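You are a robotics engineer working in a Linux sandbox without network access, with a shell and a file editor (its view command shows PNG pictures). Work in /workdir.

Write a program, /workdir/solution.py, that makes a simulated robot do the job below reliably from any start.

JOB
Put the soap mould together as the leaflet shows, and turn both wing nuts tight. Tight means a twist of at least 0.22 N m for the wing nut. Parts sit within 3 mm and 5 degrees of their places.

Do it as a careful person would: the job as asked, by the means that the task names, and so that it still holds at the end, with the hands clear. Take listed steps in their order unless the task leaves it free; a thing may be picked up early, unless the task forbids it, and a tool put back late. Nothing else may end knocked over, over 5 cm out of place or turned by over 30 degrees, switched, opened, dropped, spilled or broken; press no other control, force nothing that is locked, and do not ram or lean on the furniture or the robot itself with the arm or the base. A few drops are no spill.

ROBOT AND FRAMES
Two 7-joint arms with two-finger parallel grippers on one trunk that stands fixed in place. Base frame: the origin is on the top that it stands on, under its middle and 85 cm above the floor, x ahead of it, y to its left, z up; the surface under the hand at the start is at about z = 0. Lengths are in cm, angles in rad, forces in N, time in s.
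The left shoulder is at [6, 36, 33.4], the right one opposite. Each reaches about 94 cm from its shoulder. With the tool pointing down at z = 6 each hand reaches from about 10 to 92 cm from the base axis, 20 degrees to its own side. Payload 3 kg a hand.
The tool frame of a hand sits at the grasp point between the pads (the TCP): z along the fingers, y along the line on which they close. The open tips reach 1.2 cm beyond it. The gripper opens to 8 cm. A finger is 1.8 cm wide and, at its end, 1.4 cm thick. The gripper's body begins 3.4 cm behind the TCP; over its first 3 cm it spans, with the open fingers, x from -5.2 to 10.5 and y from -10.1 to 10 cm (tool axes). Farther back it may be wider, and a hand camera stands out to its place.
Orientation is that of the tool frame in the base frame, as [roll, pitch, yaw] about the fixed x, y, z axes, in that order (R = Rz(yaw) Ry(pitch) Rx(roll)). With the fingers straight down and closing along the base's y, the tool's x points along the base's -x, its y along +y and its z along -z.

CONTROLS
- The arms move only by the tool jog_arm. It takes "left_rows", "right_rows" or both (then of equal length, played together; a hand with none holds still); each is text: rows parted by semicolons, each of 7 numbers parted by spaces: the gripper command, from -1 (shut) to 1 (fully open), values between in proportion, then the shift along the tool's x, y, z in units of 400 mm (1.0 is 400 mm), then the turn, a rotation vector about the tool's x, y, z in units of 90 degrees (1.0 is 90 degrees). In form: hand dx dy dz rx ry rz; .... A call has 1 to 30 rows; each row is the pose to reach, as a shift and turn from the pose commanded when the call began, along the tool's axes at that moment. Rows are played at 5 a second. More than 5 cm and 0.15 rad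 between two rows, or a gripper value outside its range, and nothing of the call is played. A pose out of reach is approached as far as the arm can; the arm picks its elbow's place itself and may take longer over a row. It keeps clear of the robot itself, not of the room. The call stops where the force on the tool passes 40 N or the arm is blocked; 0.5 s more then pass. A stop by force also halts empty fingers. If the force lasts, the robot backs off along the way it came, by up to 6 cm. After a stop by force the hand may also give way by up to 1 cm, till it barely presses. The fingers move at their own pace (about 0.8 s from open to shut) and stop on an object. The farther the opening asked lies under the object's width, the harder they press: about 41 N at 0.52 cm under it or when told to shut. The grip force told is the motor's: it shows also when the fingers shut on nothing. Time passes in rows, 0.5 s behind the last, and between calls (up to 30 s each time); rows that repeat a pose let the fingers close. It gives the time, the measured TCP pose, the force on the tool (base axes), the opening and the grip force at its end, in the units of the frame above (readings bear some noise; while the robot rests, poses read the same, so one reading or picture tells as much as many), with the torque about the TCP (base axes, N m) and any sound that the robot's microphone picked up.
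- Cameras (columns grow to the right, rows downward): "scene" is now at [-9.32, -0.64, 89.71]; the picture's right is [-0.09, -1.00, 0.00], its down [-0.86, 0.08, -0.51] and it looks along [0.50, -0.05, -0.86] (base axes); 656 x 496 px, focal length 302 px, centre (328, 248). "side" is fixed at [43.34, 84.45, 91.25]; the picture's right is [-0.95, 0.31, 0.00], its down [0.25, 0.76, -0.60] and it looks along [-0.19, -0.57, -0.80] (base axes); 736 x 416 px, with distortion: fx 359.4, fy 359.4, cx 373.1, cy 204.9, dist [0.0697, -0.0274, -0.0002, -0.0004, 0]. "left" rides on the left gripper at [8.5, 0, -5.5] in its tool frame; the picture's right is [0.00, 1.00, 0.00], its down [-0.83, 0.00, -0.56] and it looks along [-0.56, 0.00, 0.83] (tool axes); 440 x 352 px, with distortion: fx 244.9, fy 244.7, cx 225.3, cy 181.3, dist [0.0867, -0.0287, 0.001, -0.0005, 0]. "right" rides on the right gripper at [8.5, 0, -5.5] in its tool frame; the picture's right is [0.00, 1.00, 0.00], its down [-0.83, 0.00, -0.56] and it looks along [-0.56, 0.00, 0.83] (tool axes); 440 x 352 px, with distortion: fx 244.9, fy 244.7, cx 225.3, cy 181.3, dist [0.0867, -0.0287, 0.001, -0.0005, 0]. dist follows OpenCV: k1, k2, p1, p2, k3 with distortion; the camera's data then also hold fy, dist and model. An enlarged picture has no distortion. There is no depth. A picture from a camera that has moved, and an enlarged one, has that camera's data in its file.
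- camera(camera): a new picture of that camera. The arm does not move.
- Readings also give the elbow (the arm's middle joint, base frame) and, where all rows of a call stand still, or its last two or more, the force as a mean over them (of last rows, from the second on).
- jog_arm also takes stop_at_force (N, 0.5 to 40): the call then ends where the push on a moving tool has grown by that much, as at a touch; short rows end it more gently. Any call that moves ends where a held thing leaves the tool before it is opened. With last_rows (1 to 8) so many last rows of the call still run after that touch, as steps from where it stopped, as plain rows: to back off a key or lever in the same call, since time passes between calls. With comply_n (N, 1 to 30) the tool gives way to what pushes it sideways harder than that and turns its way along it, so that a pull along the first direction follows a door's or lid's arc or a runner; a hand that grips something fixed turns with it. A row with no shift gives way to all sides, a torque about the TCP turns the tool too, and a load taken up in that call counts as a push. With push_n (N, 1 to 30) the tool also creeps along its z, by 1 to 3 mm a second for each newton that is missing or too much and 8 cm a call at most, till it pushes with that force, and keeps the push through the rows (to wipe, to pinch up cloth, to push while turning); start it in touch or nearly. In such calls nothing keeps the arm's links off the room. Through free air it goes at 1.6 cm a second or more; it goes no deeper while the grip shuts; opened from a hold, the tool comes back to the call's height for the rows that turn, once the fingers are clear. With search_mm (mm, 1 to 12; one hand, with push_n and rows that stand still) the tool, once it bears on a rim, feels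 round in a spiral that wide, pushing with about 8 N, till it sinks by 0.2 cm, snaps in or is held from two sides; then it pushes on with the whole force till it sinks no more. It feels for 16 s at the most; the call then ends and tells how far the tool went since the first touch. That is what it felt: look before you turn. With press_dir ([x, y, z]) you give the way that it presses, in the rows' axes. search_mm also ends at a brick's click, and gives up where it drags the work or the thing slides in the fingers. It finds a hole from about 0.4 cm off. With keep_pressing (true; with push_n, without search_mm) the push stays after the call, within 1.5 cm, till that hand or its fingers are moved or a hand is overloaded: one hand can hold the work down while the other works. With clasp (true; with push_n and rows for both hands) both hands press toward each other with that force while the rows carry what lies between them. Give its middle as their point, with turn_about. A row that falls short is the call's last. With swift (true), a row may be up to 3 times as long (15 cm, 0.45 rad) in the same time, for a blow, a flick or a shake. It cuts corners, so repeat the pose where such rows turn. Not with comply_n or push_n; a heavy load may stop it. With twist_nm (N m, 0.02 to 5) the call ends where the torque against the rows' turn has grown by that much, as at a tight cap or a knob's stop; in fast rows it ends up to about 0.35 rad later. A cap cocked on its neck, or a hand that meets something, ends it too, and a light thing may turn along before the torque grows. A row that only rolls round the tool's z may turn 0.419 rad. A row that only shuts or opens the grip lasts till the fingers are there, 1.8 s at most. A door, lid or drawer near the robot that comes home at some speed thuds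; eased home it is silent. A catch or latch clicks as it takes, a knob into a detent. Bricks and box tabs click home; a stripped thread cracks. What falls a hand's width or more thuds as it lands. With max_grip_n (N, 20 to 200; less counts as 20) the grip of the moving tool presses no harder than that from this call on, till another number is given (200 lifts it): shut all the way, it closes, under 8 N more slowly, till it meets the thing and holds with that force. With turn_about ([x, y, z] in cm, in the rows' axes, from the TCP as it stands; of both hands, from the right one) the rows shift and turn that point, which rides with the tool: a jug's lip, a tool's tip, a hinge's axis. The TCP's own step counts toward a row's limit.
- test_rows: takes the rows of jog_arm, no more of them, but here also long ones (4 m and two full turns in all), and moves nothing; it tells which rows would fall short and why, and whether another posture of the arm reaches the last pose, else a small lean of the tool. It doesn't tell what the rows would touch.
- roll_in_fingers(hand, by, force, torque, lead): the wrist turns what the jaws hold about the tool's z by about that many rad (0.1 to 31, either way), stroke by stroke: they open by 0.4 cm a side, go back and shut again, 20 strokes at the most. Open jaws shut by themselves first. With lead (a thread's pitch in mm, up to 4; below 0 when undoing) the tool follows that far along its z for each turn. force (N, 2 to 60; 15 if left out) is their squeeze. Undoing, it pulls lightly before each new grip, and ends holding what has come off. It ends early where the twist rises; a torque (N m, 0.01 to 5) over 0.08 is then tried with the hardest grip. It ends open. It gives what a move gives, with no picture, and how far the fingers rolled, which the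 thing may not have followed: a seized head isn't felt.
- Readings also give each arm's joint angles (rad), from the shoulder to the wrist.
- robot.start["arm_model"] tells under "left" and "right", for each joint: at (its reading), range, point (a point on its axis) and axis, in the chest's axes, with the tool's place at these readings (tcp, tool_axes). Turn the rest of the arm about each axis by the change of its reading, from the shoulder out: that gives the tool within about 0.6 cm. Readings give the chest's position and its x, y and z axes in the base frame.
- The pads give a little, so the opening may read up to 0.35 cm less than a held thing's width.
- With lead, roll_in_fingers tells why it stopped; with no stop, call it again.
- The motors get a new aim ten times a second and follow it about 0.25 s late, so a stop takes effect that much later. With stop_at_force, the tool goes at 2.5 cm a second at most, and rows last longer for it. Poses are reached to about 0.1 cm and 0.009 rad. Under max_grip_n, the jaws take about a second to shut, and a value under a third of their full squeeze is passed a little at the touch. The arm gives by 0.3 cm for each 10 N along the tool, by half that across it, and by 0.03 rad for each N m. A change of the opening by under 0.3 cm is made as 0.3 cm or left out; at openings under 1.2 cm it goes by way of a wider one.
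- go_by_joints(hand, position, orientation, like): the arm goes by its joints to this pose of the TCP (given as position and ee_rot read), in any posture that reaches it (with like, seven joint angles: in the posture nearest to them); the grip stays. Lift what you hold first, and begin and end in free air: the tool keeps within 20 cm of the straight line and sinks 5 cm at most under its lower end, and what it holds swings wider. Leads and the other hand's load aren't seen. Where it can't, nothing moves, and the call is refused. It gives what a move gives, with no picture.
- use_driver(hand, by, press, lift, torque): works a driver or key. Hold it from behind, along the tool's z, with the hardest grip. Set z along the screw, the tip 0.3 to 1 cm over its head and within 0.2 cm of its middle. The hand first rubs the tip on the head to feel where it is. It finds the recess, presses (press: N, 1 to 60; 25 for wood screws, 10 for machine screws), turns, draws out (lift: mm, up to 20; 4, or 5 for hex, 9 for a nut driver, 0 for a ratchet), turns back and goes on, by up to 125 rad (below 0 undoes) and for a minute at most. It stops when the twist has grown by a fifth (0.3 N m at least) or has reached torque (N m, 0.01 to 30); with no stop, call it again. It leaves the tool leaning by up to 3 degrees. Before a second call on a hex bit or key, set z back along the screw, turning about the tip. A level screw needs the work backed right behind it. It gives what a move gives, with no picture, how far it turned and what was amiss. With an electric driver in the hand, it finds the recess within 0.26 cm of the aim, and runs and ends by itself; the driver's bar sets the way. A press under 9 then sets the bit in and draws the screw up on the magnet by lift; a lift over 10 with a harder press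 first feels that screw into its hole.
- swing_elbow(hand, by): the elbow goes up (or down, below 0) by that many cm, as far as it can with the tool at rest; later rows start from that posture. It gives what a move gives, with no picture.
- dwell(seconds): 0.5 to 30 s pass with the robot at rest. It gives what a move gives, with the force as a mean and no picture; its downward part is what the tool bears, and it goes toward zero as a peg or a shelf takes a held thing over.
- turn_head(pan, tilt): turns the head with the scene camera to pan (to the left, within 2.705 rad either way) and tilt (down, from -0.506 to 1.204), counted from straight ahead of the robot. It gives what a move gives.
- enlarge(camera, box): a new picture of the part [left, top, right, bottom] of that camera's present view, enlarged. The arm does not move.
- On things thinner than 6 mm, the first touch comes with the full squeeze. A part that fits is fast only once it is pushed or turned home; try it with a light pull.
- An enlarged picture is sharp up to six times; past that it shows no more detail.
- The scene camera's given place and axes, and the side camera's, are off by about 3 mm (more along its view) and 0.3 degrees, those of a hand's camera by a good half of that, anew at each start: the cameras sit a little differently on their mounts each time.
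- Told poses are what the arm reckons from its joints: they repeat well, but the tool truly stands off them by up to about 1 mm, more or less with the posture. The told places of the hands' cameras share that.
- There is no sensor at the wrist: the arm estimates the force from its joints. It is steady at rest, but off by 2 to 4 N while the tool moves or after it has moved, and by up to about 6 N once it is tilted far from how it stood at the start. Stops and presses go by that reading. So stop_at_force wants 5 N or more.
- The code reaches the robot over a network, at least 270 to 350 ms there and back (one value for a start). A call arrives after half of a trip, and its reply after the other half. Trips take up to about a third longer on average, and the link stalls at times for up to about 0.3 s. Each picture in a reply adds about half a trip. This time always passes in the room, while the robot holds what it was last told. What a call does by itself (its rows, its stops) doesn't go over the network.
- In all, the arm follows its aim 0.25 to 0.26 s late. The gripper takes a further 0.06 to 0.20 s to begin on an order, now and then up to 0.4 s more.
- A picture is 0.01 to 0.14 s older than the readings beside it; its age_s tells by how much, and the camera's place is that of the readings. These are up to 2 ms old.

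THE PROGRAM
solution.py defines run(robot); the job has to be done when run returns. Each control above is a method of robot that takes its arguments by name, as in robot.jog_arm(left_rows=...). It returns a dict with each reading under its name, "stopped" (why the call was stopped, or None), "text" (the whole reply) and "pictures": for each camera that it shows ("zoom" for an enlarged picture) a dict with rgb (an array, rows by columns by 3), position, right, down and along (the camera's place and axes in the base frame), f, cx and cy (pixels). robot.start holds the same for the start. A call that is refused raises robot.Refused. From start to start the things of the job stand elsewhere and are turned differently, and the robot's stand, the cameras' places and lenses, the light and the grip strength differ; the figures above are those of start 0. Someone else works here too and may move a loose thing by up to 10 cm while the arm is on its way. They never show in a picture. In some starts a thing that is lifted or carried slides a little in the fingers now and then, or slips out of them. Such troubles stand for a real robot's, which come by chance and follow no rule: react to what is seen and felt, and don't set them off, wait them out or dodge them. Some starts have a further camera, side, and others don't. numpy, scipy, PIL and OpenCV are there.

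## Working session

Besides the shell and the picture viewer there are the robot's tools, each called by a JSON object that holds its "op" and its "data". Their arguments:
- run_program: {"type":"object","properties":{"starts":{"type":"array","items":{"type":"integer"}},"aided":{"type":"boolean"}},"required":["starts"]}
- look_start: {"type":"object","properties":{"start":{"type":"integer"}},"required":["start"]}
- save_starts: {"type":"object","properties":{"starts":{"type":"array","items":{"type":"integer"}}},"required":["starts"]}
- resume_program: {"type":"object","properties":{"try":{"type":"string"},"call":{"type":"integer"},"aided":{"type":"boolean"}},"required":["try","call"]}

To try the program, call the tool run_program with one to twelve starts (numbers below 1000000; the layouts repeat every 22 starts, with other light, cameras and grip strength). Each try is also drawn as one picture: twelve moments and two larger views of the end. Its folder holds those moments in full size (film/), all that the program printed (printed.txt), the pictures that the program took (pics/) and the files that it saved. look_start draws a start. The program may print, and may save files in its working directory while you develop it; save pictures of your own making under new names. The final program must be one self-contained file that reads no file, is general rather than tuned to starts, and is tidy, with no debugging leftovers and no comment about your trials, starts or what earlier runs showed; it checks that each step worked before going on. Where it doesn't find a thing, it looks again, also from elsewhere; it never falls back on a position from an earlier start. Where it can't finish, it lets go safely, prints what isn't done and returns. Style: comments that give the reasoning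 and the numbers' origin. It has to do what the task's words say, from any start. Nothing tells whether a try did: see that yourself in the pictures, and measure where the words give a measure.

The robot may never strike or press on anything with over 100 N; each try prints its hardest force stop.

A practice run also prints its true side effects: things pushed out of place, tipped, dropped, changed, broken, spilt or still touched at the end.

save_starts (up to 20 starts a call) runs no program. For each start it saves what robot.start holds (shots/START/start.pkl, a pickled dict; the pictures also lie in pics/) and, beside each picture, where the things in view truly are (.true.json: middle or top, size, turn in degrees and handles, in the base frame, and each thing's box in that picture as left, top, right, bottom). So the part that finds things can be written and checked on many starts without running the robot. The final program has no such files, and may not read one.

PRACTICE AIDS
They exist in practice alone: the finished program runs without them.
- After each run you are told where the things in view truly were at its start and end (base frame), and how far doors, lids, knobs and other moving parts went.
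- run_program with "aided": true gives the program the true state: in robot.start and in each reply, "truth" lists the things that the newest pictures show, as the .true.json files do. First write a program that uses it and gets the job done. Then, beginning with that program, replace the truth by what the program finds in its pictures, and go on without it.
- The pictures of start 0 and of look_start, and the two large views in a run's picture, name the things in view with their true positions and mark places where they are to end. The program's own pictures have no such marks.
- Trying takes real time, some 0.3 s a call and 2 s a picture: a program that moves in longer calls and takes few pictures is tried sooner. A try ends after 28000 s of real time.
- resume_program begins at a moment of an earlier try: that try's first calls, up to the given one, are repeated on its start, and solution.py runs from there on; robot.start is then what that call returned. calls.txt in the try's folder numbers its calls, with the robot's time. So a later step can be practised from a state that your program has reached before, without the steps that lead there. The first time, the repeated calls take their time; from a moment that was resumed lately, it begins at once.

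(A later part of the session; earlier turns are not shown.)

```bash
cd /workdir && cat dev/src/40_* dev/src/50_* dev/src/55_*
```

```text
# ----------------------------------------------------------------------------
# The arm's joints
# ----------------------------------------------------------------------------

class Chain:
    """Kinematics of one arm, from the model that the robot gives."""

    def __init__(self, start, side):
        model = start["arm_model"][side]
        chest = pose(start["chest position"], np.array(start["chest axes"]).T)
        self.at = np.array(model["at"])
        self.low, self.high = np.array(model["range"]).T
        self.points = carry(chest, model["point"])
        self.axes = unit(np.array(model["axis"]) @ chest[:3, :3].T)
        self.tool = chest @ pose(model["tcp"], np.array(model["tool_axes"]).T)
        self.shoulder = self.points[0]
        # The turn about each joint's axis, as the matrix for Rodrigues' formula.
        self.twists = np.array([pose(point) @ np.pad(np.cross(np.eye(3), axis), (0, 1)) @ pose(-point)
                                for point, axis in zip(self.points, self.axes)])
        # The joints that roll (1, 3, 5, 7) count the other way round on one arm.
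        self.sense = np.sign(self.axes[0, 2])

    def forward(self, joints):
        """Tool poses, joint points and joint axes for rows of joint angles."""
        angles = (np.atleast_2d(joints) - self.at)[..., None, None]
        turns = np.eye(4) + np.sin(angles) * self.twists + (1 - np.cos(angles)) * (self.twists @ self.twists)
        links = np.stack(list(itertools.accumulate(turns.transpose(1, 0, 2, 3), np.matmul)), 1)
        points, lines = ((links[..., :3, :3] @ each[..., None])[..., 0] for each in (self.points, self.axes))
        return links[:, 6] @ self.tool, points + links[..., :3, 3], lines

    def solve(self, target, joints, rounds=25, hold_third=False):
        """Damped least squares from each row of `joints`; tells which arrived."""
        joints = np.array(np.atleast_2d(joints), float)
        arm = 30.0  # cm that weigh as much as one rad
        for _ in range(rounds):
            tools, points, lines = self.forward(joints)
            twist = Rotation.from_matrix(target[:3, :3] @ tools[:, :3, :3].transpose(0, 2, 1))
            miss = np.c_[(target[:3, 3] - tools[:, :3, 3]) / arm, twist.as_rotvec()]
            arrived = np.abs(miss).max(1) < 2e-3
            if arrived.all():
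                break
            slopes = np.concatenate([cross(lines, tools[:, None, :3, 3] - points) / arm, lines], 2)
            if hold_third:
                slopes[:, 2] = 0
            normal = slopes.transpose(0, 2, 1) @ slopes + 1e-3 * np.eye(6)
            change = (slopes @ np.linalg.solve(normal, miss[..., None]))[..., 0]
            change /= np.maximum(1, np.abs(change).max(1, keepdims=True) / 0.5)
            joints = joints + change
            joints[:, :6] = np.clip(joints[:, :6], self.low[:6], self.high[:6])
        joints[:, 6] = (joints[:, 6] - self.mid[6] + np.pi) % (2 * np.pi) + self.mid[6] - np.pi
        return joints, arrived

    def limbs(self, joints, spare=0.0):
        """Boxes round the shoulder (two), the upper arm, the elbow, the forearm and the bow that holds the wrist."""
        _, points, lines = self.forward(joints)
        shoulder, elbow, wrist = points[:, 1], points[:, 3], points[:, 5]
        bend = shoulder + 19 * self.sense * lines[:, 2]
        along, inward = unit(wrist - elbow), self.sense * lines[:, 5]
        boxes = np.tile(np.eye(4), (len(points), 6, 1, 1))
        # Each runs between two points and has half a width along a joint's axis, and half a thickness.
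        for limb, (first, last, hinge, width, thickness) in enumerate([
                (shoulder - 7.5 * Z, shoulder + 7.5 * Z, lines[:, 1], 10, 5.5),
                (shoulder - 6 * Z, shoulder + 6 * Z, lines[:, 1], 13, 3.5),
                (shoulder, bend, lines[:, 1], 6.5, 6),
                (bend, elbow + 7 * unit(elbow - bend), lines[:, 3], 12, 7),
                (elbow - 7 * along, wrist + 5.5 * along, inward, 6, 6),
                (wrist - 22 * along + 8 * inward, wrist + 4.5 * along + 8 * inward, inward, 4.5, 4.5)]):
            third = unit(cross(last - first, hinge))
            boxes[:, limb, :3] = np.stack([(last - first) / 2, (width + spare) * unit(cross(third, last - first)),
                                           (thickness + spare) * third, (first + last) / 2], 2)
        return boxes

    @property
    def mid(self):
        return (self.low + self.high) / 2

    def room(self, joints):
        """How far the tightest joint is from its stop."""
        return np.minimum(joints - self.low, self.high - joints).min(-1)

    def strain(self, joints):
        """Low for a plain posture: elbow up, no joint near its stop, and neither
        shoulder nor wrist so straight that two of their axes line up."""
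        joints = np.atleast_2d(joints)
        near = np.maximum(0, 0.5 - np.minimum(joints - self.low, self.high - joints))
        return (8 * (near ** 2).sum(1) + 0.5 * joints[:, 2] ** 2 + 0.05 * joints[:, 4] ** 2
                + 2 * np.maximum(0, 0.25 - np.abs(joints[:, 1]))
                + 2 * np.maximum(0, 0.35 - np.abs(joints[:, 5])))

    def postures(self, target):
        """Joint angles that reach a tool pose, the plainest first."""
        wrist = carry(target, (0, 0, -20)) - self.shoulder
        bearing = np.arctan2(wrist[1], wrist[0]) * self.sense
        seeds = [(bearing - 0.7 * third, 0.4, third, 2.1, fifth, 0.9, self.mid[6])
                 for third in (0, -0.4, 0.4, -0.9, 0.9) for fifth in (0, -1.5, 1.5)]
        seeds = np.array(seeds)
        # Spin the last joint first so that the search begins near the right roll.
        tools = self.forward(seeds)[0]
        spin = np.arctan2(tools[:, :3, 1] @ target[:3, 0] - tools[:, :3, 0] @ target[:3, 1],
                          tools[:, :3, 0] @ target[:3, 0] + tools[:, :3, 1] @ target[:3, 1])
        seeds[:, 6] += spin * np.sign(self.axes[6] @ self.tool[:3, 2])
        joints, arrived = self.solve(target, seeds, hold_third=True)
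        joints = joints[arrived & (self.room(joints) > 0.12)]
        joints = joints[np.sort(np.unique(joints.round(1), axis=0, return_index=True)[1])]
        return joints[np.argsort(self.strain(joints))]


# ----------------------------------------------------------------------------
# Moving an arm
# ----------------------------------------------------------------------------

# The first joint stays turned a little inward, so that the shoulder's bulges point away from the bench.
PARKED = np.array([0.3, -0.65, -1.0, 2.1, -0.55, 1.4, -0.8])


class Setback(Exception):
    """A step did not work out; the job goes on from a fresh look."""


class Stuck(Setback):
    """No way on is known, and only a better look could bring one up."""


class Arm:
    """One arm, its gripper and its camera."""

    def __init__(self, robot, side, readings, bench):
        self.robot, self.side, self.readings, self.bench = robot, side, readings, bench
        self.chain = Chain(robot.start, side)
        self.other = None
        # The pose it is making for, and those at which something went wrong, with how much that tells against them.
        self.errand, self.mishaps = None, []
        # Rows count from the commanded pose, which no reading gives.
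        self.aim = self.pose
        self.opening = float(np.clip(self.width, 0, 8))
        # The part in the fingers, how it was taken, and its pose in the tool's frame.
        self.held, self.grasp, self.hold = None, None, None
        # How the camera truly sits against where it is said to be, and how it sees the base's wood.
        self.mount, self.wood = np.eye(4), None
        x, y, _ = self.chain.shoulder
        # Its foot and column, with the 1.5 cm that the robot keeps clear of itself.
        self.column = np.array([box((x - 17, x), (y - 10, y + 10), (0, 10)),
                                *post(x, y, 9.3, 10), *post(x, y, 8.3, 42)])
        bench.stand = np.concatenate([bench.stand, self.column])
        self.parked = np.concatenate([self.chain.limbs(PARKED, 1.5)[0], self.chain.forward(PARKED)[0] @ hand_boxes(8)])

    def read(self, name):
        return np.array(self.readings[f"{self.side}_{name}"], float)

    @property
    def pose(self):
        return pose(self.read("position"), Rotation.from_euler("xyz", self.read("ee_rot")).as_matrix())

    @property
    def joints(self):
        return self.read("joint angles")

    @property
    def roll(self):
        """How far the last joint has turned the hand about its fingers, from the middle of its range."""
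        return (self.joints[6] - self.chain.mid[6]) * np.sign(self.chain.axes[6] @ self.chain.tool[:3, 2])

    @property
    def width(self):
        return float(self.read("gripper_width"))

    # Room

    def boxes(self):
        """The hand and what it holds, in the tool's frame."""
        hand = hand_boxes(self.width)
        return np.concatenate([hand, self.hold @ self.held.shape.boxes]) if self.held else hand

    def obstacles(self):
        """What the hand has to keep off. The other arm counts as it stands now."""
        other = self.other
        return np.concatenate([self.bench.boxes((self.held, other.held)),
                               other.chain.limbs(other.joints, 1.5)[0], other.pose @ other.boxes()])

    def forearm_room(self, joints):
        """The gap between the forearm and the bench's things, or the other arm's column."""
        fixed = self.bench.boxes((self.held, self.other.held))
        not_own = ~(fixed[:, None] == self.column).all((2, 3)).any(1)
        return clearance(self.chain.limbs(joints)[:, 4:], fixed[not_own])

    def above(self, tool, least):
        """A pose at least so far above this one, and little more, at which the hand is in free air."""
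        poses = np.array([lifted(tool, height) for height in least + np.arange(12)])
        room = clearance(poses[:, None] @ self.boxes(), self.obstacles())
        return poses[(np.minimum(room, 1.5) - 0.08 * np.arange(12)).argmax()]

    def posture(self, target, near=None, below=None):
        """The best joint angles for a pose and what they cost, or (None, inf).

        With `below`, the arm has to get from there to that second pose as well.
        """
        joints = self.chain.postures(target)
        if not len(joints):
            return None, np.inf

        def strain(joints):
            room = self.forearm_room(joints)
            return np.where(room > 0.2, self.chain.strain(joints) + 0.5 * np.maximum(0, 2 - room), np.inf)

        cost = strain(joints)
        if below is not None:
            lower, arrived = self.chain.solve(below, joints, hold_third=True)
            arrived &= (self.chain.room(lower) > 0.12) & (np.abs(lower - joints).max(1) < 1)
            cost = np.where(arrived, np.maximum(cost, strain(lower)), np.inf)
        if near is not None:
            cost += 0.1 * np.abs(joints - near).sum(1)
        return (joints[cost.argmin()], cost.min()) if cost.min() < np.inf else (None, np.inf)

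    def approach(self, goal, near=None):
        """The same for coming down to a pose past the other arm. Where that went wrong before, it costs more."""
        room = clearance(np.array([lifted(goal, height) @ HAND for height in (0, 4, 8)]), self.other.parked).min()
        joints, cost = self.posture(lifted(goal, 7), near, goal) if room > 0.5 else (None, np.inf)
        return joints, cost + max(0, 2 - room) + sum(
            weight for failed, weight in self.mishaps if np.less(gap(failed, goal), (4, 0.4)).all())

    # Straight moves

    def play(self, poses, **options):
        """One call of jog_arm through these tool poses; returns why it stopped, if it did."""
        steps = [step_of(inv(self.aim) @ row) / np.repeat([40, np.pi / 2], 3) for row in poses]
        rows = "; ".join(" ".join(f"{n:.5f}" for n in (self.opening / 4 - 1, *step)) for step in steps)
        reply = self.robot.jog_arm(**{f"{self.side}_rows": rows}, **options)
        self.readings.update(reply)
        distance, angle = gap(poses[-1], self.pose)
        if reply["stopped"] or "push_n" in options or distance > 0.6 or angle > 0.1:
            way = poses[-1][:3, 3] - self.aim[:3, 3]
            if "row's line" in str(reply["stopped"]) and np.linalg.norm(way) > 0.05:
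                share = (self.pose[:3, 3] - self.aim[:3, 3]) @ way / (way @ way)
                self.aim = between(self.aim, poses[-1], share)
            else:
                self.aim = self.pose
            if not reply["stopped"] and "push_n" not in options:
                return "the arm fell short"
        else:
            self.aim = poses[-1]
        return reply["stopped"]

    def line(self, target, stride=3.0, **options):
        """Straight to a pose. A row may be 5 cm and 0.15 rad long."""
        start = self.aim
        distance, angle = gap(start, target)
        count = int(max(1, np.ceil(distance / stride), np.ceil(angle / 0.12)))
        poses = [between(start, target, (k + 1) / count) for k in range(count)] + [target]
        for first in range(0, len(poses), 30):
            stopped = self.play(poses[first:first + 30], **options)
            if stopped:
                return stopped
        return None

    def grip(self, opening):
        self.opening = float(np.clip(opening, 0, 8))
        self.play([self.aim] * 2)

    # Moves by the joints

    def route(self, target, joints, refused=()):
        """Stops on a clear way to a posture, or None. Between stops the joints turn evenly.

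        `refused` lists the legs, as pairs of postures, that the robot would not go.
        """
        boxes, obstacles = self.boxes(), self.obstacles()
        shares = np.linspace(0, 1, 25)[:, None]
        # 1.5 cm of room all the way, unless the way begins or ends nearer to something.
        least = min(1.5, clearance(np.array([self.pose, target])[:, None] @ boxes, obstacles).min() - 0.3)
        least_forearm = min(1.5, self.forearm_room(np.array([self.joints, joints])).min() - 0.2)

        Stop = collections.namedtuple("Stop", "tool joints")
        verdicts = {}

        def clear(a, b):
            key = np.r_[a.joints, b.joints].tobytes()
            if key not in verdicts:
                path = a.joints + shares * (b.joints - a.joints)
                tools = self.chain.forward(path)[0]
                places = tools[:, :3, 3]
                # The robot itself refuses a way that sinks by 5 cm or strays by 20.
                verdicts[key] = (
                    min(places[0, 2], places[-1, 2]) - places[:, 2].min() < 4
                    and np.linalg.norm(places - places[0] - shares * (places[-1] - places[0]), axis=1).max() < 18
                    and all(np.abs(np.subtract(leg, (a.joints, b.joints))).max() > 0.15 for leg in refused)
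                    and clearance(tools[:, None] @ boxes, obstacles, 2).min() > least
                    and self.forearm_room(path).min() > least_forearm)
            return verdicts[key]

        def stop_at(position, like):
            """The tool turned as it is in a posture, but at another place."""
            moved = pose(position, self.chain.forward(like)[0][0, :3, :3])
            (found,), (arrived,) = self.chain.solve(moved, like)
            good = arrived and np.abs(found - like).max() < 1.2 and self.chain.room(found) > 0.1
            return [Stop(moved, found)] if good else []

        def way_on(way, move, like):
            return [way + [stop] for stop in stop_at(way[-1].tool[:3, 3] + move, like) if clear(way[-1], stop)]

        def plain_ways(end):
            """Ways out of an end that don't turn the hand: upward, or toward the open middle."""
            inward = OPEN_AIR - end.tool[:3, 3]
            moves = [4 * Z, 10 * Z, 22 * Z, 0.4 * inward, inward] + [10 * unit(inward * mask) for mask in (X, Y, X + Y)]
            return [way for move in moves if np.linalg.norm(move) > 3 for way in way_on([end], move, end.joints)]

        def random_ways(ways, far_end):
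            """Out of a tight corner: a step any way from any stop, turning a little toward the far end."""
            return [new for way in chance.choices(ways, k=16) for new in way_on(
                way, 0.2 * (OPEN_AIR - way[-1].tool[:3, 3]) + [chance.gauss(0, 5) for _ in range(3)],
                way[-1].joints + chance.random() ** 2 * (far_end.joints - way[-1].joints) / 2)]

        def length(way):
            return sum(6 + gap(a.tool, b.tool)[0] for a, b in zip(way, way[1:]))

        start, goal, chance = Stop(self.pose, self.joints), Stop(target, joints), random.Random(len(refused))
        exits, entries, tried = [[start]], [[goal]], set()
        for attempt in range(12):
            # Joints swing the hand in an arc; more legs hold it nearer to the straight line.
            links = sorted((a + b + 8 * legs, k, m, legs) for (k, a), (m, b), legs in itertools.product(
                enumerate(map(length, exits)), enumerate(map(length, entries)), (1, 2, 3) if attempt else (1,))
                if (k, m, legs) not in tried)
            for _, k, m, legs in links[:250] if attempt < 2 else chance.sample(links, min(len(links), 60)):
                tried.add((k, m, legs))
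                first, last = exits[k][-1], entries[m][-1]
                middle = [stop for share in np.arange(1, legs) / legs for stop in stop_at(
                    (first.tool + share * (last.tool - first.tool))[:3, 3],
                    first.joints + share * (last.joints - first.joints))]
                if all(clear(a, b) for a, b in zip([first] + middle, middle + [last])):
                    return exits[k][1:] + middle + entries[m][::-1]
            exits += random_ways(exits, goal) if attempt else plain_ways(start)
            entries += random_ways(entries, start) if attempt else plain_ways(goal)
        return None

    def travel(self, target, joints=None):
        """Through free air to a pose."""
        if joints is None:
            joints = self.posture(target, self.joints)[0]
        refused = []
        while joints is not None and len(refused) < 6 and (stops := self.route(target, joints, refused)):
            for stop, like in stops:
                try:
                    reply = self.robot.go_by_joints(
                        hand=self.side, position=stop[:3, 3].tolist(), like=like.tolist(),
                        orientation=Rotation.from_matrix(stop[:3, :3]).as_euler("xyz").tolist())
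                except self.robot.Refused:
                    refused.append((self.joints, like))
                    break
                self.readings.update(reply)
                self.aim = stop
                if reply["stopped"] or gap(stop, self.pose)[0] > 1:
                    self.aim = self.pose
                    raise Setback(f"the {self.side} arm was stopped on its way: {reply['stopped']}")
            else:
                return
        raise Setback(f"the {self.side} arm has no clear way")

    def hover(self, goal, height):
        """Through free air to some height over a pose, in a posture that can go down to it."""
        target, self.errand = self.above(goal, height), goal
        joints, _ = self.posture(target, self.joints, goal)
        if joints is None:
            raise Setback(f"the {self.side} arm does not reach there")
        self.travel(target, joints)

    def park(self):
        """Out to its own side, high over the table and out of the other arm's way."""
        if np.abs(self.joints - PARKED).max() > 0.1:
            self.travel(self.chain.forward(PARKED)[0][0], PARKED)


# ----------------------------------------------------------------------------
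# Looking
# ----------------------------------------------------------------------------

def zoom(arm, cut):
    return arm.robot.enlarge(camera=arm.side, box=np.round(cut).astype(int).tolist())["pictures"]["zoom"]


def as_picture(arm, shot):
    return Picture(shot, arm.mount, arm.pose @ hand_boxes(arm.width)[:6], arm.wood)


def snap(arm, points=None):
    """A picture of the arm's camera, enlarged so that it just takes in the points."""
    lens = arm.robot.start["pictures"][arm.side]
    size = np.array(lens["rgb"].shape[1::-1], float)
    middle, half = size / 2, size / 2
    if points is not None:
        local = carry(inv(arm.pose @ CAMERA), points)
        pixels = np.clip(lens["f"] * local[:, :2] / np.maximum(local[:, 2:], 1) + (lens["cx"], lens["cy"]), 0, size)
        half = size / 2 * max((np.ptp(pixels, axis=0) / size).max(), 1 / 6)  # sharp up to six times
        middle = np.clip((pixels.min(0) + pixels.max(0)) / 2, half, size - half)
    return as_picture(arm, zoom(arm, np.r_[middle - half, middle + half]))


def mosaic(arm):
    """The camera's whole view at twice its detail, put together from four enlarged pictures."""
    lens = arm.robot.start["pictures"][arm.side]
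    size = np.array(lens["rgb"].shape[1::-1])
    whole = {"rgb": np.zeros((*2 * size[::-1], 3), np.uint8), **{name: 2 * lens[name] for name in ("f", "cx", "cy")}}
    for corner in itertools.product((0, 0.48), repeat=2):
        tile = zoom(arm, np.r_[size * corner, size * np.add(corner, 0.52)])
        ratio = whole["f"] / tile["f"]
        origin = [whole[name] - 0.5 - ratio * (tile[name] - 0.5) for name in ("cx", "cy")]
        cv2.warpAffine(np.ascontiguousarray(tile["rgb"]), np.c_[ratio * np.eye(2), origin], (2 * size).tolist(),
                       whole["rgb"], cv2.INTER_LINEAR, cv2.BORDER_TRANSPARENT)
    return as_picture(arm, {**tile, **whole})


def around(point, radius):
    return point + radius * np.r_[np.eye(3), -np.eye(3)]


def go_look(arm, point, radius, unlike=(), yaw=None):
    """Brings the camera to a thing of that radius, to see it from another side than the eyes `unlike`."""
    arm.other.park()
    distance = 16 + radius  # the fingers, 10 cm ahead of the camera, stay well clear of it
    leeway = min(0.4, 0.7 - radius / distance)
    options = []
    for heading, tilt, aside in itertools.product(
            np.arange(12) * 30 * DEG if yaw is None else [yaw], (0, 17 * DEG, 34 * DEG), (0, -leeway, leeway)):
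        tool = from_above((0, 0, 0), heading, tilt)
        # The point lies a little above the picture's middle, clear of the fingers.
        tool[:3, 3] = point - carry(tool @ CAMERA, distance * unit(np.array([aside, -0.1, 1])))
        eye = carry(tool, CAMERA[:3, 3])
        parted = min([np.arccos(np.clip(unit(eye - point) @ unit(seen - point), -1, 1)) for seen in unlike] + [9])
        cost = 3 * max(0, 40 * DEG - parted) + 0.2 * abs(aside) + tilt ** 2 + 0.1 * gap(tool, arm.aim)[1]
        options.append((cost, tool, eye))
    tools = np.array([tool for _, tool, _ in options])
    room = clearance(tools[:, None] @ arm.boxes(), arm.obstacles())
    ranked = []
    for (cost, tool, eye), free in zip(options, room):
        if free > 2:
            hidden = sum(shape.hides(carry(inv(where), around(point, 0.8)), carry(inv(where), eye)).mean()
                         for shape, where in arm.bench.hiders()[1:]
                         if np.linalg.norm(carry(where, shape.middle) - point) > 1.5)
            ranked.append((cost + 2 * hidden + 0.3 * (4 - free), tool))
    ranked.sort(key=lambda option: option[0])
    best = (np.inf, None, None)
    for cost, tool in ranked:
        if cost + 0.3 > best[0]:
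            break
        joints, strain = arm.posture(tool, arm.joints)
        if cost + strain < best[0] and arm.route(tool, joints):
            best = (cost + strain, tool, joints)
    if best[1] is None:
        raise Setback(f"the {arm.side} camera cannot get there")
    arm.travel(*best[1:])


def close_ups(arms, point, radius, unlike=()):
    """Two pictures of a place from different sides, by the first arm that gets there; or None."""
    for arm in arms:
        pictures = []
        try:
            for _ in range(2):
                go_look(arm, point, radius, [*unlike, *(picture.eye for picture in pictures)])
                pictures.append(snap(arm, around(point, radius + 1.5)))
            return pictures
        except Setback:
            continue
    return None


def overlook(arm, eye, yaw=0.0):
    """Brings the camera to a place, looking straight down."""
    arm.other.park()
    tool = from_above((0, 0, 0), yaw, np.arcsin(-CAMERA[0, 2]))
    tool[:3, 3] = eye - carry(tool, CAMERA[:3, 3])
    arm.travel(tool)


def calibrate(arm, earlier=()):
    """Measures the base, and how the camera sits on the hand, by looking from three sides."""
    bench, pictures = arm.bench, list(earlier)
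    for yaw in (0, -90 * DEG, 90 * DEG, 45 * DEG, -45 * DEG):
        if len(pictures) < 3 + len(earlier):
            try:
                go_look(arm, carry(bench.frame, BASE_TOP * Z), 14, yaw=yaw)
            except Setback:
                continue
            pictures.append(snap(arm, carry(bench.frame, BASE.corners * (1.15, 1.1, 0.3))))
    if len(pictures) < 2:
        raise Setback(f"the {arm.side} camera does not get a view of the base")
    bench.frame, arm.mount = fit_base(bench.frame, pictures, bench.hiders()[1:])
    for picture in pictures:
        picture.camera = picture.told @ arm.mount
    arm.wood = np.median([wood_hue(picture, bench.frame) for picture in pictures], 0)
```

```bash
cd /workdir && cat dev/src/60_*
```

```text
# ----------------------------------------------------------------------------
# Choosing how to take a part
# ----------------------------------------------------------------------------

# tool: the tool's pose in the part's frame. firm: whether the hold stands the push into a seat.
# under: the side of the part that has to be on the floor as the fingers close, if that matters.
Grasp = collections.namedtuple("Grasp", "tool width cost firm under", defaults=(0, 0, True, 0 * Z))
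Plan = collections.namedtuple("Plan", "arm part grasp target cost")
# Costs are in no unit: about 1 for each thing that is a little tight or awkward.
STOPOVER = 2  # the cost of setting a part down and taking it up again
AWKWARD = 9  # a way into the seat that costs more is weighed against a stopover
STEEPEST = 1.8  # a hand leans by 60 degrees at the most


def opening_for(width):
    """4 mm to spare on each side. Under 1.2 cm the jaws would go by way of a wider opening."""
    return max(width + 0.8, 1.25)


@functools.cache
def grasps(kind):
    """The ways to hold a kind of part."""
    shape, found = SHAPES[kind], []
    (length, thickness, height), all_round = shape.high - shape.low, range(-180, 180, 10)

    def add(point, closing, straight, width, tilts, cost=0.0, pads=((0, 0),), firm=True, under=0 * Z):
        """Fingers along `straight`, or tilted about the line of closing. `point` lies at one of
        `pads`, which are places on the pad: along the tool's x and z."""
        for tilt, side, (aside, ahead) in itertools.product(tilts, (1, -1), pads):
            tool = tool_pose(point, side * closing, carry(turn(closing, tilt * DEG), straight))
            found.append(Grasp(tool @ shift(-aside, 0, -ahead), width, cost + abs(aside) + ahead ** 2, firm, under))

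    if kind == "wing nut":
        # The wings' tips give a hold that leaves the hole free, however the nut lies.
        add((0, 0, 1.8), X, -Z, 4.1, all_round,
            pads=list(itertools.product((0, -0.35, 0.35, -0.7, 0.7), (0.15, 0.45, 0.7))))
        # Once it has rolled, the lower tip is 4 mm over the floor. Only level fingers get down to
        # that, and they catch it with the lowest corner of a pad.
        for roll, way in itertools.product((NUT_ROLL, -NUT_ROLL), (1, -1)):
            level, down = carry(turn(Z, roll), [X, way * Y])
            add(1.87 * Z + 0.4 * down, level, down, 4.05, range(-50, 51, 10), 1,
                [(0, 0.9), (0.45, 0.95), (-0.45, 0.95), (0.66, 0.96), (-0.66, 0.96)], firm=False, under=down)
        # Upside down it stands on its wings' tips, which only the very ends of the pads get down to.
        add((0, 0, 1.8), X, Z, 4.1, range(-50, 51, 10), 1,
            [(0, 1.1), (0.45, 1.1), (-0.45, 1.1), (0.75, 1.1), (-0.75, 1.1)], firm=False)
        # To move it only: across the hub, or with one finger under the hub and one between the wings.
        add((0, 0, 0.6), Y, -Z, 1.6, all_round, 1, [(0, 0.7), (0, 0.95)], firm=False)
        add((0, 0, 0.73), Z, Y, 1.46, all_round, 1, [(0, ahead) for ahead in (0.5, 0.8, 1.05, 1.25, 1.45)], firm=False)
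    elif kind == "clamp block":
        for level, (closing, width) in itertools.product((1.1, 2.7, 4.5), ((Y, 2.6), (X, 3.6))):
            add((0, 0, level), closing, -Z, width, all_round, pads=((0, 0), (0, 0.6), (0, 1.1)))
        add((0.65, 0, 4.9), X, -Z, 4.9, all_round, 0.3, pads=((0, 0), (0, 0.4)))
    else:
        # The pads lie between the notches: on a whole tooth, and in the mould within a cell
        # or, half off the board's end, outside the sides.
        places = (2.1, 6.4) if kind in ("side", "long divider") else (2.7, 3.3, 7.55)
        for place, way in itertools.product(places, (1, -1)):
            cost = 0.15 * place + (place > 7)
            for depth in (0.35, 0.05):
                add((way * place, 0, height - depth), Y, -Z, thickness, range(-45, 46, 15), cost + 0.35 - depth)
            add((way * place, 0, 0.35), Y, Z, thickness, range(-45, 46, 15), cost)
            for face in (1, -1):
                # A flat board is taken by its edges, with the tips short of what it lies on.
                add((way * place, face * (thickness / 2 - 1.3), height / 2), Z, face * Y, height, [0], cost,
                    [(0, ahead) for ahead in (0, 0.3, 0.85) if ahead < thickness - 0.3])
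        if kind in ("end", "cross divider"):
            # Their tops are plain: only an end in the camera's view tells if they slide in the fingers.
            ends = [(length / 2, 0, height), (-length / 2, 0, height)]
            for k, grasp in enumerate(found):
                local = carry(inv(grasp.tool @ CAMERA), ends)
                found[k] = grasp._replace(cost=grasp.cost + 3 * (np.abs(local[:, 1] / local[:, 2]).min() > 0.6))
    hands = np.array([grasp.tool @ hand_boxes(opening_for(grasp.width)) for grasp in found])
    return [grasp for grasp, room in zip(found, clearance(hands, shape.boxes)) if room > 0.1]


def crowding(obstacles, tools, widths):
    """What it costs to come down to these tool poses with open fingers; inf where the hand would touch."""
    opened = {width: hand_boxes(opening_for(width)) for width in set(widths)}
    hands = np.array(tools)[:, None] @ np.array([opened[width] for width in widths])
    fingers, body = np.full((2, len(hands)), 2.0)
    for height in (0, 1.5, 3, 5):
        free = (fingers > 0.04) & (body > 0.3)
        for room, boxes in ((fingers, hands[free, :6]), (body, hands[free, 6:])):
            room[free] = np.minimum(room[free], clearance(lifted(boxes, height), obstacles, 2))
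    cost = 3 * np.maximum(0, 0.5 - fingers) + np.maximum(0, 1.5 - body)
    return np.where((fingers > 0.04) & (body > 0.3), cost, np.inf)


def slant(tool, where):
    """How far a tool in a part's frame is from pointing down, in units of 35 degrees: the tilt of its camera."""
    return np.arccos(np.clip(-(where[..., 2, :3] * tool[..., :3, 2]).sum(-1), -1, 1)) / (35 * DEG)


def suits(grasp, where):
    """Whether a part at some pose lies as a grasp needs it to, within 14 degrees."""
    return -where[2, :3] @ grasp.under >= 0.97 * grasp.under @ grasp.under


def ways_to_hold(bench, part, where):
    """The grasps for which there is room with a part at some pose, the cheapest first, with their costs."""
    choice = [grasp for grasp in grasps(part.kind) if suits(grasp, where) and slant(grasp.tool, where) < 2]
    if not choice:
        return []
    costs = crowding(bench.boxes((part,)), [where @ grasp.tool for grasp in choice], [grasp.width for grasp in choice])
    costs += [grasp.cost + 0.5 * slant(grasp.tool, where) for grasp in choice]
    return [(costs[k], choice[k]) for k in costs.argsort() if costs[k] < np.inf]


def cheapest(plans):
    return min(filter(None, plans), key=lambda plan: plan.cost, default=None)


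def plan_move(arms, part, targets, steepest):
    """The easiest way for one arm to take a part to one of `targets`, pairs of cost and pose; or None."""
    bench, ways = arms[0].bench, ways_to_hold(arms[0].bench, part, part.pose)
    if not ways or not targets:
        return None
    obstacles, reaches = bench.boxes((part,)), {}
    tools, poses = np.array([grasp.tool for _, grasp in ways]), np.array([where for _, where in targets])
    slants = slant(tools[:, None], poses)
    # The loose holds on a nut will do to set it on the floor, but not on its stud.
    allowed = (slants < steepest) & np.logical_or.outer([grasp.firm for _, grasp in ways], poses[:, 2, 3] < BASE_TOP)
    costs = np.where(allowed, slants, np.inf) + np.add.outer([way[0] for way in ways], [each[0] for each in targets])
    pairs = np.transpose(np.unravel_index(costs.argsort(axis=None)[:np.isfinite(costs).sum()], costs.shape))
    best, tried = Plan(None, part, None, None, np.inf), 0
    for first in range(0, len(pairs), 300):
        way, target = pairs[first:first + 300].T
        if costs[way[0], target[0]] > best.cost or tried > 500:
            break
        batch = costs[way, target] + crowding(obstacles, poses[target] @ tools[way], [ways[k][1].width for k in way])
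        for k, arm in itertools.product(batch.argsort()[:40], arms):
            grasp, where = ways[way[k]][1], poses[target[k]]
            cost = batch[k] + 0.5 * (arm is not arms[0])  # changing arms takes two long moves
            if cost + 0.3 < best.cost:
                if (arm, way[k]) not in reaches:
                    reaches[arm, way[k]] = arm.approach(part.pose @ grasp.tool)
                joints, strain = reaches[arm, way[k]]
                if cost + strain < best.cost:
                    tried += 1
                    cost += strain + arm.approach(where @ grasp.tool, joints)[1]
                    best = cheapest([best, Plan(arm, part, grasp, where, cost)])
    return best if best.arm else None


def seat_poses(bench, kind, seat):
    """The poses of a part that count as being in its seat."""
    count = {"clamp block": 1, "wing nut": 12}.get(kind, 2)
    return [(0, bench.frame @ seat @ turn(Z, 2 * np.pi * k / count)) for k in range(count)]


def free_spots(bench, part):
    """Places where a block or a nut has a level floor to itself: between the robot and the base, and in the racks."""
    spots = carry(bench.frame, list(itertools.product((-23, -20, -13, -10, -3.5), range(-27, 25, 6), [0])))
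    spots[:, 2] = bench.floor(spots)
    pad = box(*[(-0.45 * part.shape.size, 0.45 * part.shape.size)] * 2, (0.3, 5))
    return [spot for spot in spots if clearance(pose(spot) @ pad[None], bench.boxes((part,))) > 0.1
            and (bench.floor(carry(pose(spot) @ pad, CUBE.corners)) == spot[2]).all()]


@functools.cache
def ways_to_lie(kind):
    """Poses in which to let go of a block or a nut on the floor, what they cost, and which of them each settles in."""
    if kind == "clamp block":
        ways = [(turn(axis, 90 * DEG), 0, 0) for axis in (0 * X, X, -X, -Y)]
    else:
        # Let go up to 30 degrees off upright, a nut rocks onto its foot: it topples only from 43 on.
        ways = [(turn(X, lean * 10 * DEG) @ turn(Z, roll), (lean / 1.8) ** 2, -lean)
                for roll in (0, NUT_ROLL, -NUT_ROLL) for lean in range(-3, 4)]
        # From up to 116 degrees it falls back onto its side. At 123 it rests on its hub's rim and its wings' tips.
        ways += [(turn(axis, lean * DEG) @ turn(Z, roll), cost, step) for axis in (X, -X) for lean, roll, cost, step in
                 ((90, NUT_ROLL, 0, 0), (90, -NUT_ROLL, 0, 0), (90, 0, 1, -1), (105, 0, 2, -2),
                  (123, 0, 1, 0), (140, 0, 3, -1))]
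    poses, costs, steps = map(np.array, zip(*ways))
    poses = poses @ pose(-SHAPES[kind].middle)
    poses[:, 2, 3] -= [carry(where, SHAPES[kind].corners)[:, 2].min() for where in poses]
    return poses, costs, np.arange(len(ways)) + steps


def bearings(tools):
    """The heading, in twelfths of a turn, and the tilt, in tens of degrees, of tools that close level."""
    return (np.round(np.arctan2(-tools[:, 0, 1], tools[:, 1, 1]) / (30 * DEG)).astype(int) % 12,
            np.round(np.arctan2(tools[:, 2, 0], -tools[:, 2, 2]) / (10 * DEG)).astype(int))


@functools.cache
def rough_reach(arm, point, heading, tilt):
    return arm.approach(from_above(point, heading * 30 * DEG, tilt * 10 * DEG))[1]


def stopovers(arms, part, seat):
    """Poses in which to set a block or a nut down, each with the cost of the best way on into the seat.

    The costs are worked out backward from the seat, for hand poses rounded to a lattice.
    """
    bench, held = arms[0].bench, grasps(part.kind)
    obstacles, spots = bench.boxes((part,)), free_spots(bench, part)
    tools, widths, efforts, firm, _ = map(np.array, zip(*held))
    lies, lie_costs, settles = ways_to_lie(part.kind)

    def holds(poses, obstacles):
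        """Which grasps have room at which of these poses, the tools there, and the costs."""
        placed, slants = poses[:, None] @ tools, slant(tools, poses[:, None])
        which, grasp = np.nonzero((np.abs(placed[..., 2, 1]) < 0.1) & (slants < STEEPEST))
        free = crowding(obstacles, placed[which, grasp], widths[grasp]) < np.inf
        which, grasp = which[free], grasp[free]
        return which, grasp, placed[which, grasp], slants[which, grasp] + efforts[grasp] / 2

    # For each arm and grasp: the cost of finishing with the part in that hand.
    finish = np.full((len(arms), len(held)), np.inf)
    _, grasp, placed, costs = holds(np.array([where for _, where in seat_poses(bench, part.kind, seat)]), obstacles)
    for row, arm in zip(finish, arms):
        point = tuple(placed[:, :3, 3].mean(0).round())
        np.minimum.at(row, grasp, costs + [rough_reach(arm, point, *bearing) for bearing in zip(*bearings(placed))])
    finish[:, ~firm] = np.inf

    # For each arm, spot, yaw of the part and hold on the floor: the cost of having the hand there.
    lie, grasp, placed, costs = holds(lies, box((-40, 40), (-40, 40), (-9, 0))[None])
    headings, tilts = bearings(placed)
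    stances, stance = np.unique(np.c_[tilts, np.ceil(4 * placed[:, 2, 3]) / 4], axis=0, return_inverse=True)
    lattice = list(itertools.product(spots, range(12), stances))
    crowded = crowding(obstacles, [from_above(spot + height * Z, heading * 30 * DEG, tilt * 10 * DEG)
                                   for spot, heading, (tilt, height) in lattice], [2] * len(lattice))
    table = np.array([[cost + rough_reach(arm, tuple(spot + 2 * Z), heading, tilt) if cost < np.inf else cost
                       for cost, (spot, heading, (tilt, _)) in zip(crowded, lattice)] for arm in arms])
    hand = table.reshape(len(arms), len(spots), 12, -1)[:, :, (np.arange(12)[:, None] + headings) % 12, stance] + costs
    unsuited = np.where([suits(held[k], lies[m]) for k, m in zip(grasp, lie)], 0, np.inf)

    for _ in range(3):  # to stand it up, to lay it where that can be done, and to tip it if it is upside down
        onward = np.full((len(lies), 12, len(spots)), np.inf)
        np.minimum.at(onward, lie, (hand + unsuited + finish[:, None, None, grasp]).min(0).T)
        onward = onward[settles].T + lie_costs + STOPOVER
        np.minimum.at(finish.T, grasp, (hand + onward[:, :, lie]).min((1, 2)).T)
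    return [(onward[k, yaw, m], pose(spots[k]) @ turn(Z, yaw * 30 * DEG) @ lies[m])
            for k, yaw, m in np.argwhere(onward < np.inf)]


def plan_fit(arms, part, seat):
    """Straight into the seat. With a board the hand leans by under 35 degrees, so its camera sees the way in."""
    return plan_move(arms, part, seat_poses(arms[0].bench, part.kind, seat), 1 if part.is_board else STEEPEST)


def settled(part, where):
    """The pose in which a block or a nut comes to rest when it is let go on the floor."""
    lies, _, settles = ways_to_lie(part.kind)
    lie = (lies[:, 2, :3] @ where[2, :3]).argmax()
    ground = where @ inv(lies[lie])
    return pose(ground[:3, 3]) @ turn(Z, yaw_of(ground)) @ lies[settles[lie]]


def at_rest(bench, part, where):
    """A measured pose, set right if the part lies on the floor: the pictures are up to 3 mm and 5 degrees off."""
    for ideal in [where] if part.is_board else [settled(part, where), where]:
        laid = bench.laid(part.shape, ideal)
        if np.less(gap(laid, where), (0.35, 6 * DEG)).all():
            return laid
    return where


def plan_detour(arms, part, seat):
    """To a place from which a block or a nut goes on better, and not to one where it has been. Or None."""
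    targets, unwanted = stopovers(arms, part, seat), part.visited + [part.pose]
    for _ in range(8):
        targets = [(cost, where) for cost, where in targets
                   if all(np.greater(gap(where, each), (3, 0.4)).any() for each in unwanted)]
        plan = plan_move(arms, part, targets, STEEPEST)
        if plan is None:
            return None
        # The lattice is rough: make sure of the move after this one.
        promised = next(cost for cost, where in targets if np.array_equal(where, plan.target))
        now, part.pose = part.pose, settled(part, plan.target)
        onward = plan_move(arms, part, seat_poses(arms[0].bench, part.kind, seat)
                           + [target for target in targets if target[0] < promised - STOPOVER], STEEPEST)
        part.pose = now
        if onward and onward.cost < promised + 3:
            return plan
        unwanted = [plan.target]
    return None


def handiness(arms, part, where):
    """From 0 to 1: how well hands get at a part that is left on the floor at some pose."""
    bench, poses = arms[0].bench, [where]
    if part.kind == "wing nut" and abs(where[2, 2]) < 0.7:  # on its side, it may roll either way
        level = tool_pose(carry(where, part.shape.middle), Z, where[:3, 2] * (1, 1, 0))
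        poses = [level @ turn(Z, roll) @ pose(-part.shape.middle) for roll in (NUT_ROLL, -NUT_ROLL)]
    counts = []
    for where in (bench.laid(part.shape, each) for each in poses):
        tools = np.reshape([where @ grasp.tool for _, grasp in ways_to_hold(bench, part, where)], (-1, 4, 4))
        stances = {(tuple(tool[:3, 3].round()), *bearing) for tool, *bearing in zip(tools, *bearings(tools))}
        ways = {stance[1:] for stance in stances if any(rough_reach(arm, *stance) < 4 for arm in arms)}
        counts.append(min(len(ways), 4))
    return np.sqrt(counts).mean() / 2


def ways_to_catch(arms, part):
    """Plans, as yet without a target, to get the fingers' tips onto a part, or astride a nut's hub."""
    spots = carry(part.pose, part.shape.spots)
    aside = np.linalg.norm((spots - part.middle)[:, :2], axis=1)
    # Fingers flat on a part hold it no better than the board does; a wedged hub, 2 cm across its corners, is safer.
    holds = [(np.r_[part.middle[:2], spots[aside < aside.min() + 1, 2].max()], 0, 5)]
    holds += [(carry(part.pose, 0.6 * Z), 2, 0)] if part.kind == "wing nut" else []
    # The raised wing of a lying nut gives way by 6 mm.
    obstacles, plans = np.concatenate([arms[0].bench.boxes((part,)), lifted(part.boxes, -0.6)]), []
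    for point, width, effort in holds:
        # The lower edge of the tips is 3 mm over the point. Astride, they close across the hub to within 33 degrees.
        tools = np.array([from_above(point + 0.3 * Z, heading * 30 * DEG, tilt * 10 * DEG) @ shift(tilt / 5, 0, -1.2)
                          for heading in range(12) for tilt in range(-4, 5)])
        tools = tools[np.abs(tools[:, :3, 1] @ part.pose[:3, 2]) < 0.55] if width else tools
        costs = crowding(obstacles, tools, [width] * len(tools)) + effort + np.abs(bearings(tools)[1]) / 2
        found = [Plan(arm, part, Grasp(inv(part.pose) @ tool, width), None, cost + arm.approach(tool)[1])
                 for tool, cost in zip(tools, costs) if cost < np.inf for arm in arms]
        plans += sorted((plan for plan in found if plan.cost < np.inf), key=lambda plan: plan.cost)[:16]
    return plans


def plan_drag(arms, part):
    """For a part that no grasp gets at: how to catch it, and where to draw it, out into the open. Or None."""
    bench, corners, starts, plans = arms[0].bench, carry(part.pose, part.shape.corners), ways_to_catch(arms, part), []
    if not starts:
        return None
    obstacles, bottom = bench.boxes((part,)), corners[:, 2].min()
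    tools = np.array([part.pose @ start.grasp.tool for start in starts])
    stances = list(zip(*bearings(tools)))

    def room(move):
        """How far the moved part is from the things that rise above what it lies on."""
        rising = obstacles[:, 2, 3] + np.abs(obstacles[:, 2, :3]).sum(1) > bottom + move[2] + 0.3
        return clearance(pose(move) @ part.boxes, obstacles[rising], 1.5)

    for length, bearing in itertools.product((3, 6, 10), np.arange(12) * 30 * DEG):
        move = carry(turn(Z, bearing), length * X)
        if min(room(share * move) for share in spread(length, 0.7)) < min(room(0 * move), 0.2) - 0.05:
            continue
        crowded = np.max([crowding(obstacles, pose(share * move) @ tools, [start.grasp.width for start in starts])
                          for share in (*spread(length, 2.5), 1)], 0)
        move[2] = min(0, bench.floor(corners + move).min() - bottom)
        target, end = pose(move) @ part.pose, tuple((part.middle + move + Z).round())
        plan = cheapest(start._replace(target=target, cost=start.cost + more + rough_reach(start.arm, end, *stance))
                        for start, stance, more in zip(starts, stances, crowded) if more < np.inf)
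        if plan and plan.cost < np.inf:
            # Best is where it can be taken; next best, on toward the open ground beside the racks.
            to_go = min(np.linalg.norm(carry(bench.frame, (-15, y, 0)) - part.middle - move) for y in (-19, 19))
            been = sum(gap(target, each)[0] < 2 for each in part.visited)
            plans.append(plan._replace(cost=plan.cost + 0.1 * length + 0.3 * to_go + 3 * been
                                       - 2 * room(move) - 12 * handiness(arms, part, target)))
    return cheapest(plans)


def meetings(giver, given, taken):
    """Poses in the air for a part that two hands hold by these grasps, each wrist on its own side."""
    wrists = np.array([carry(grasp.tool, -20 * Z) for grasp in (given, taken)])
    middle = (given.tool[:3, 3] + taken.tool[:3, 3]) / 2
    leftward = unit(wrists[0] - wrists[1]) * np.sign(giver.chain.shoulder[1])
    upward = np.cross(np.cross(leftward, wrists.mean(0) - middle + (0.1, 0.2, 0.3)), leftward)
    return [shift(x, 0, z) @ turn(Z, yaw * DEG) @ turn(Y, lean * DEG) @ inv(tool_pose(middle, leftward, upward))
            for lean, (x, z), yaw in itertools.product((0, -30), ((33, 26), (38, 36)), (0, 25, -25))]


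def plan_handover(arms, part, seat):
    """Two plans for a board or a block: one arm holds it out, the other takes it on into the seat. Or None."""
    bench = arms[0].bench

    def within_reach(arm, where):
        ways = ((cost + arm.approach(where @ grasp.tool)[1], grasp) for cost, grasp in ways_to_hold(bench, part, where))
        return [Plan(arm, part, grasp, where, cost)
                for cost, grasp in itertools.islice((way for way in ways if way[0] < np.inf), 30)]

    pairs = [pair for giver, taker in (arms, arms[::-1]) for pair in itertools.product(
        within_reach(giver, part.pose),
        [plan for _, where in seat_poses(bench, part.kind, seat) for plan in within_reach(taker, where)])]
    for give, receive in sorted(pairs, key=lambda pair: pair[0].cost + pair[1].cost):
        # Each hand comes or goes along its fingers, and the robot keeps 2 cm between them.
        hands = [plan.grasp.tool @ np.array([shift(z=-back) for back in (0, 3, 6)])[:, None]
                 @ hand_boxes(opening_for(plan.grasp.width) + 1) for plan in (give, receive)]
        if min(clearance(hands[0], hands[1][0]).min(), clearance(hands[1], hands[0][0]).min()) < 2.2:
            continue
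        for meeting in meetings(give.arm, give.grasp, receive.grasp):
            arms_there, strain = [], 0
            for plan, hand in zip((give, receive), hands):
                tool = meeting @ plan.grasp.tool
                joints, cost = plan.arm.posture(tool, None, tool @ shift(z=-6))
                strain += cost + 9 * (clearance(meeting @ hand, bench.boxes((part,))).min() < 2)
                if strain > 2:
                    break
                arms_there.append(np.concatenate([plan.arm.chain.limbs(joints)[0], meeting @ hand[0]]))
            else:
                if clearance(*arms_there) > 2.2:
                    return give._replace(target=meeting), receive
    return None
```

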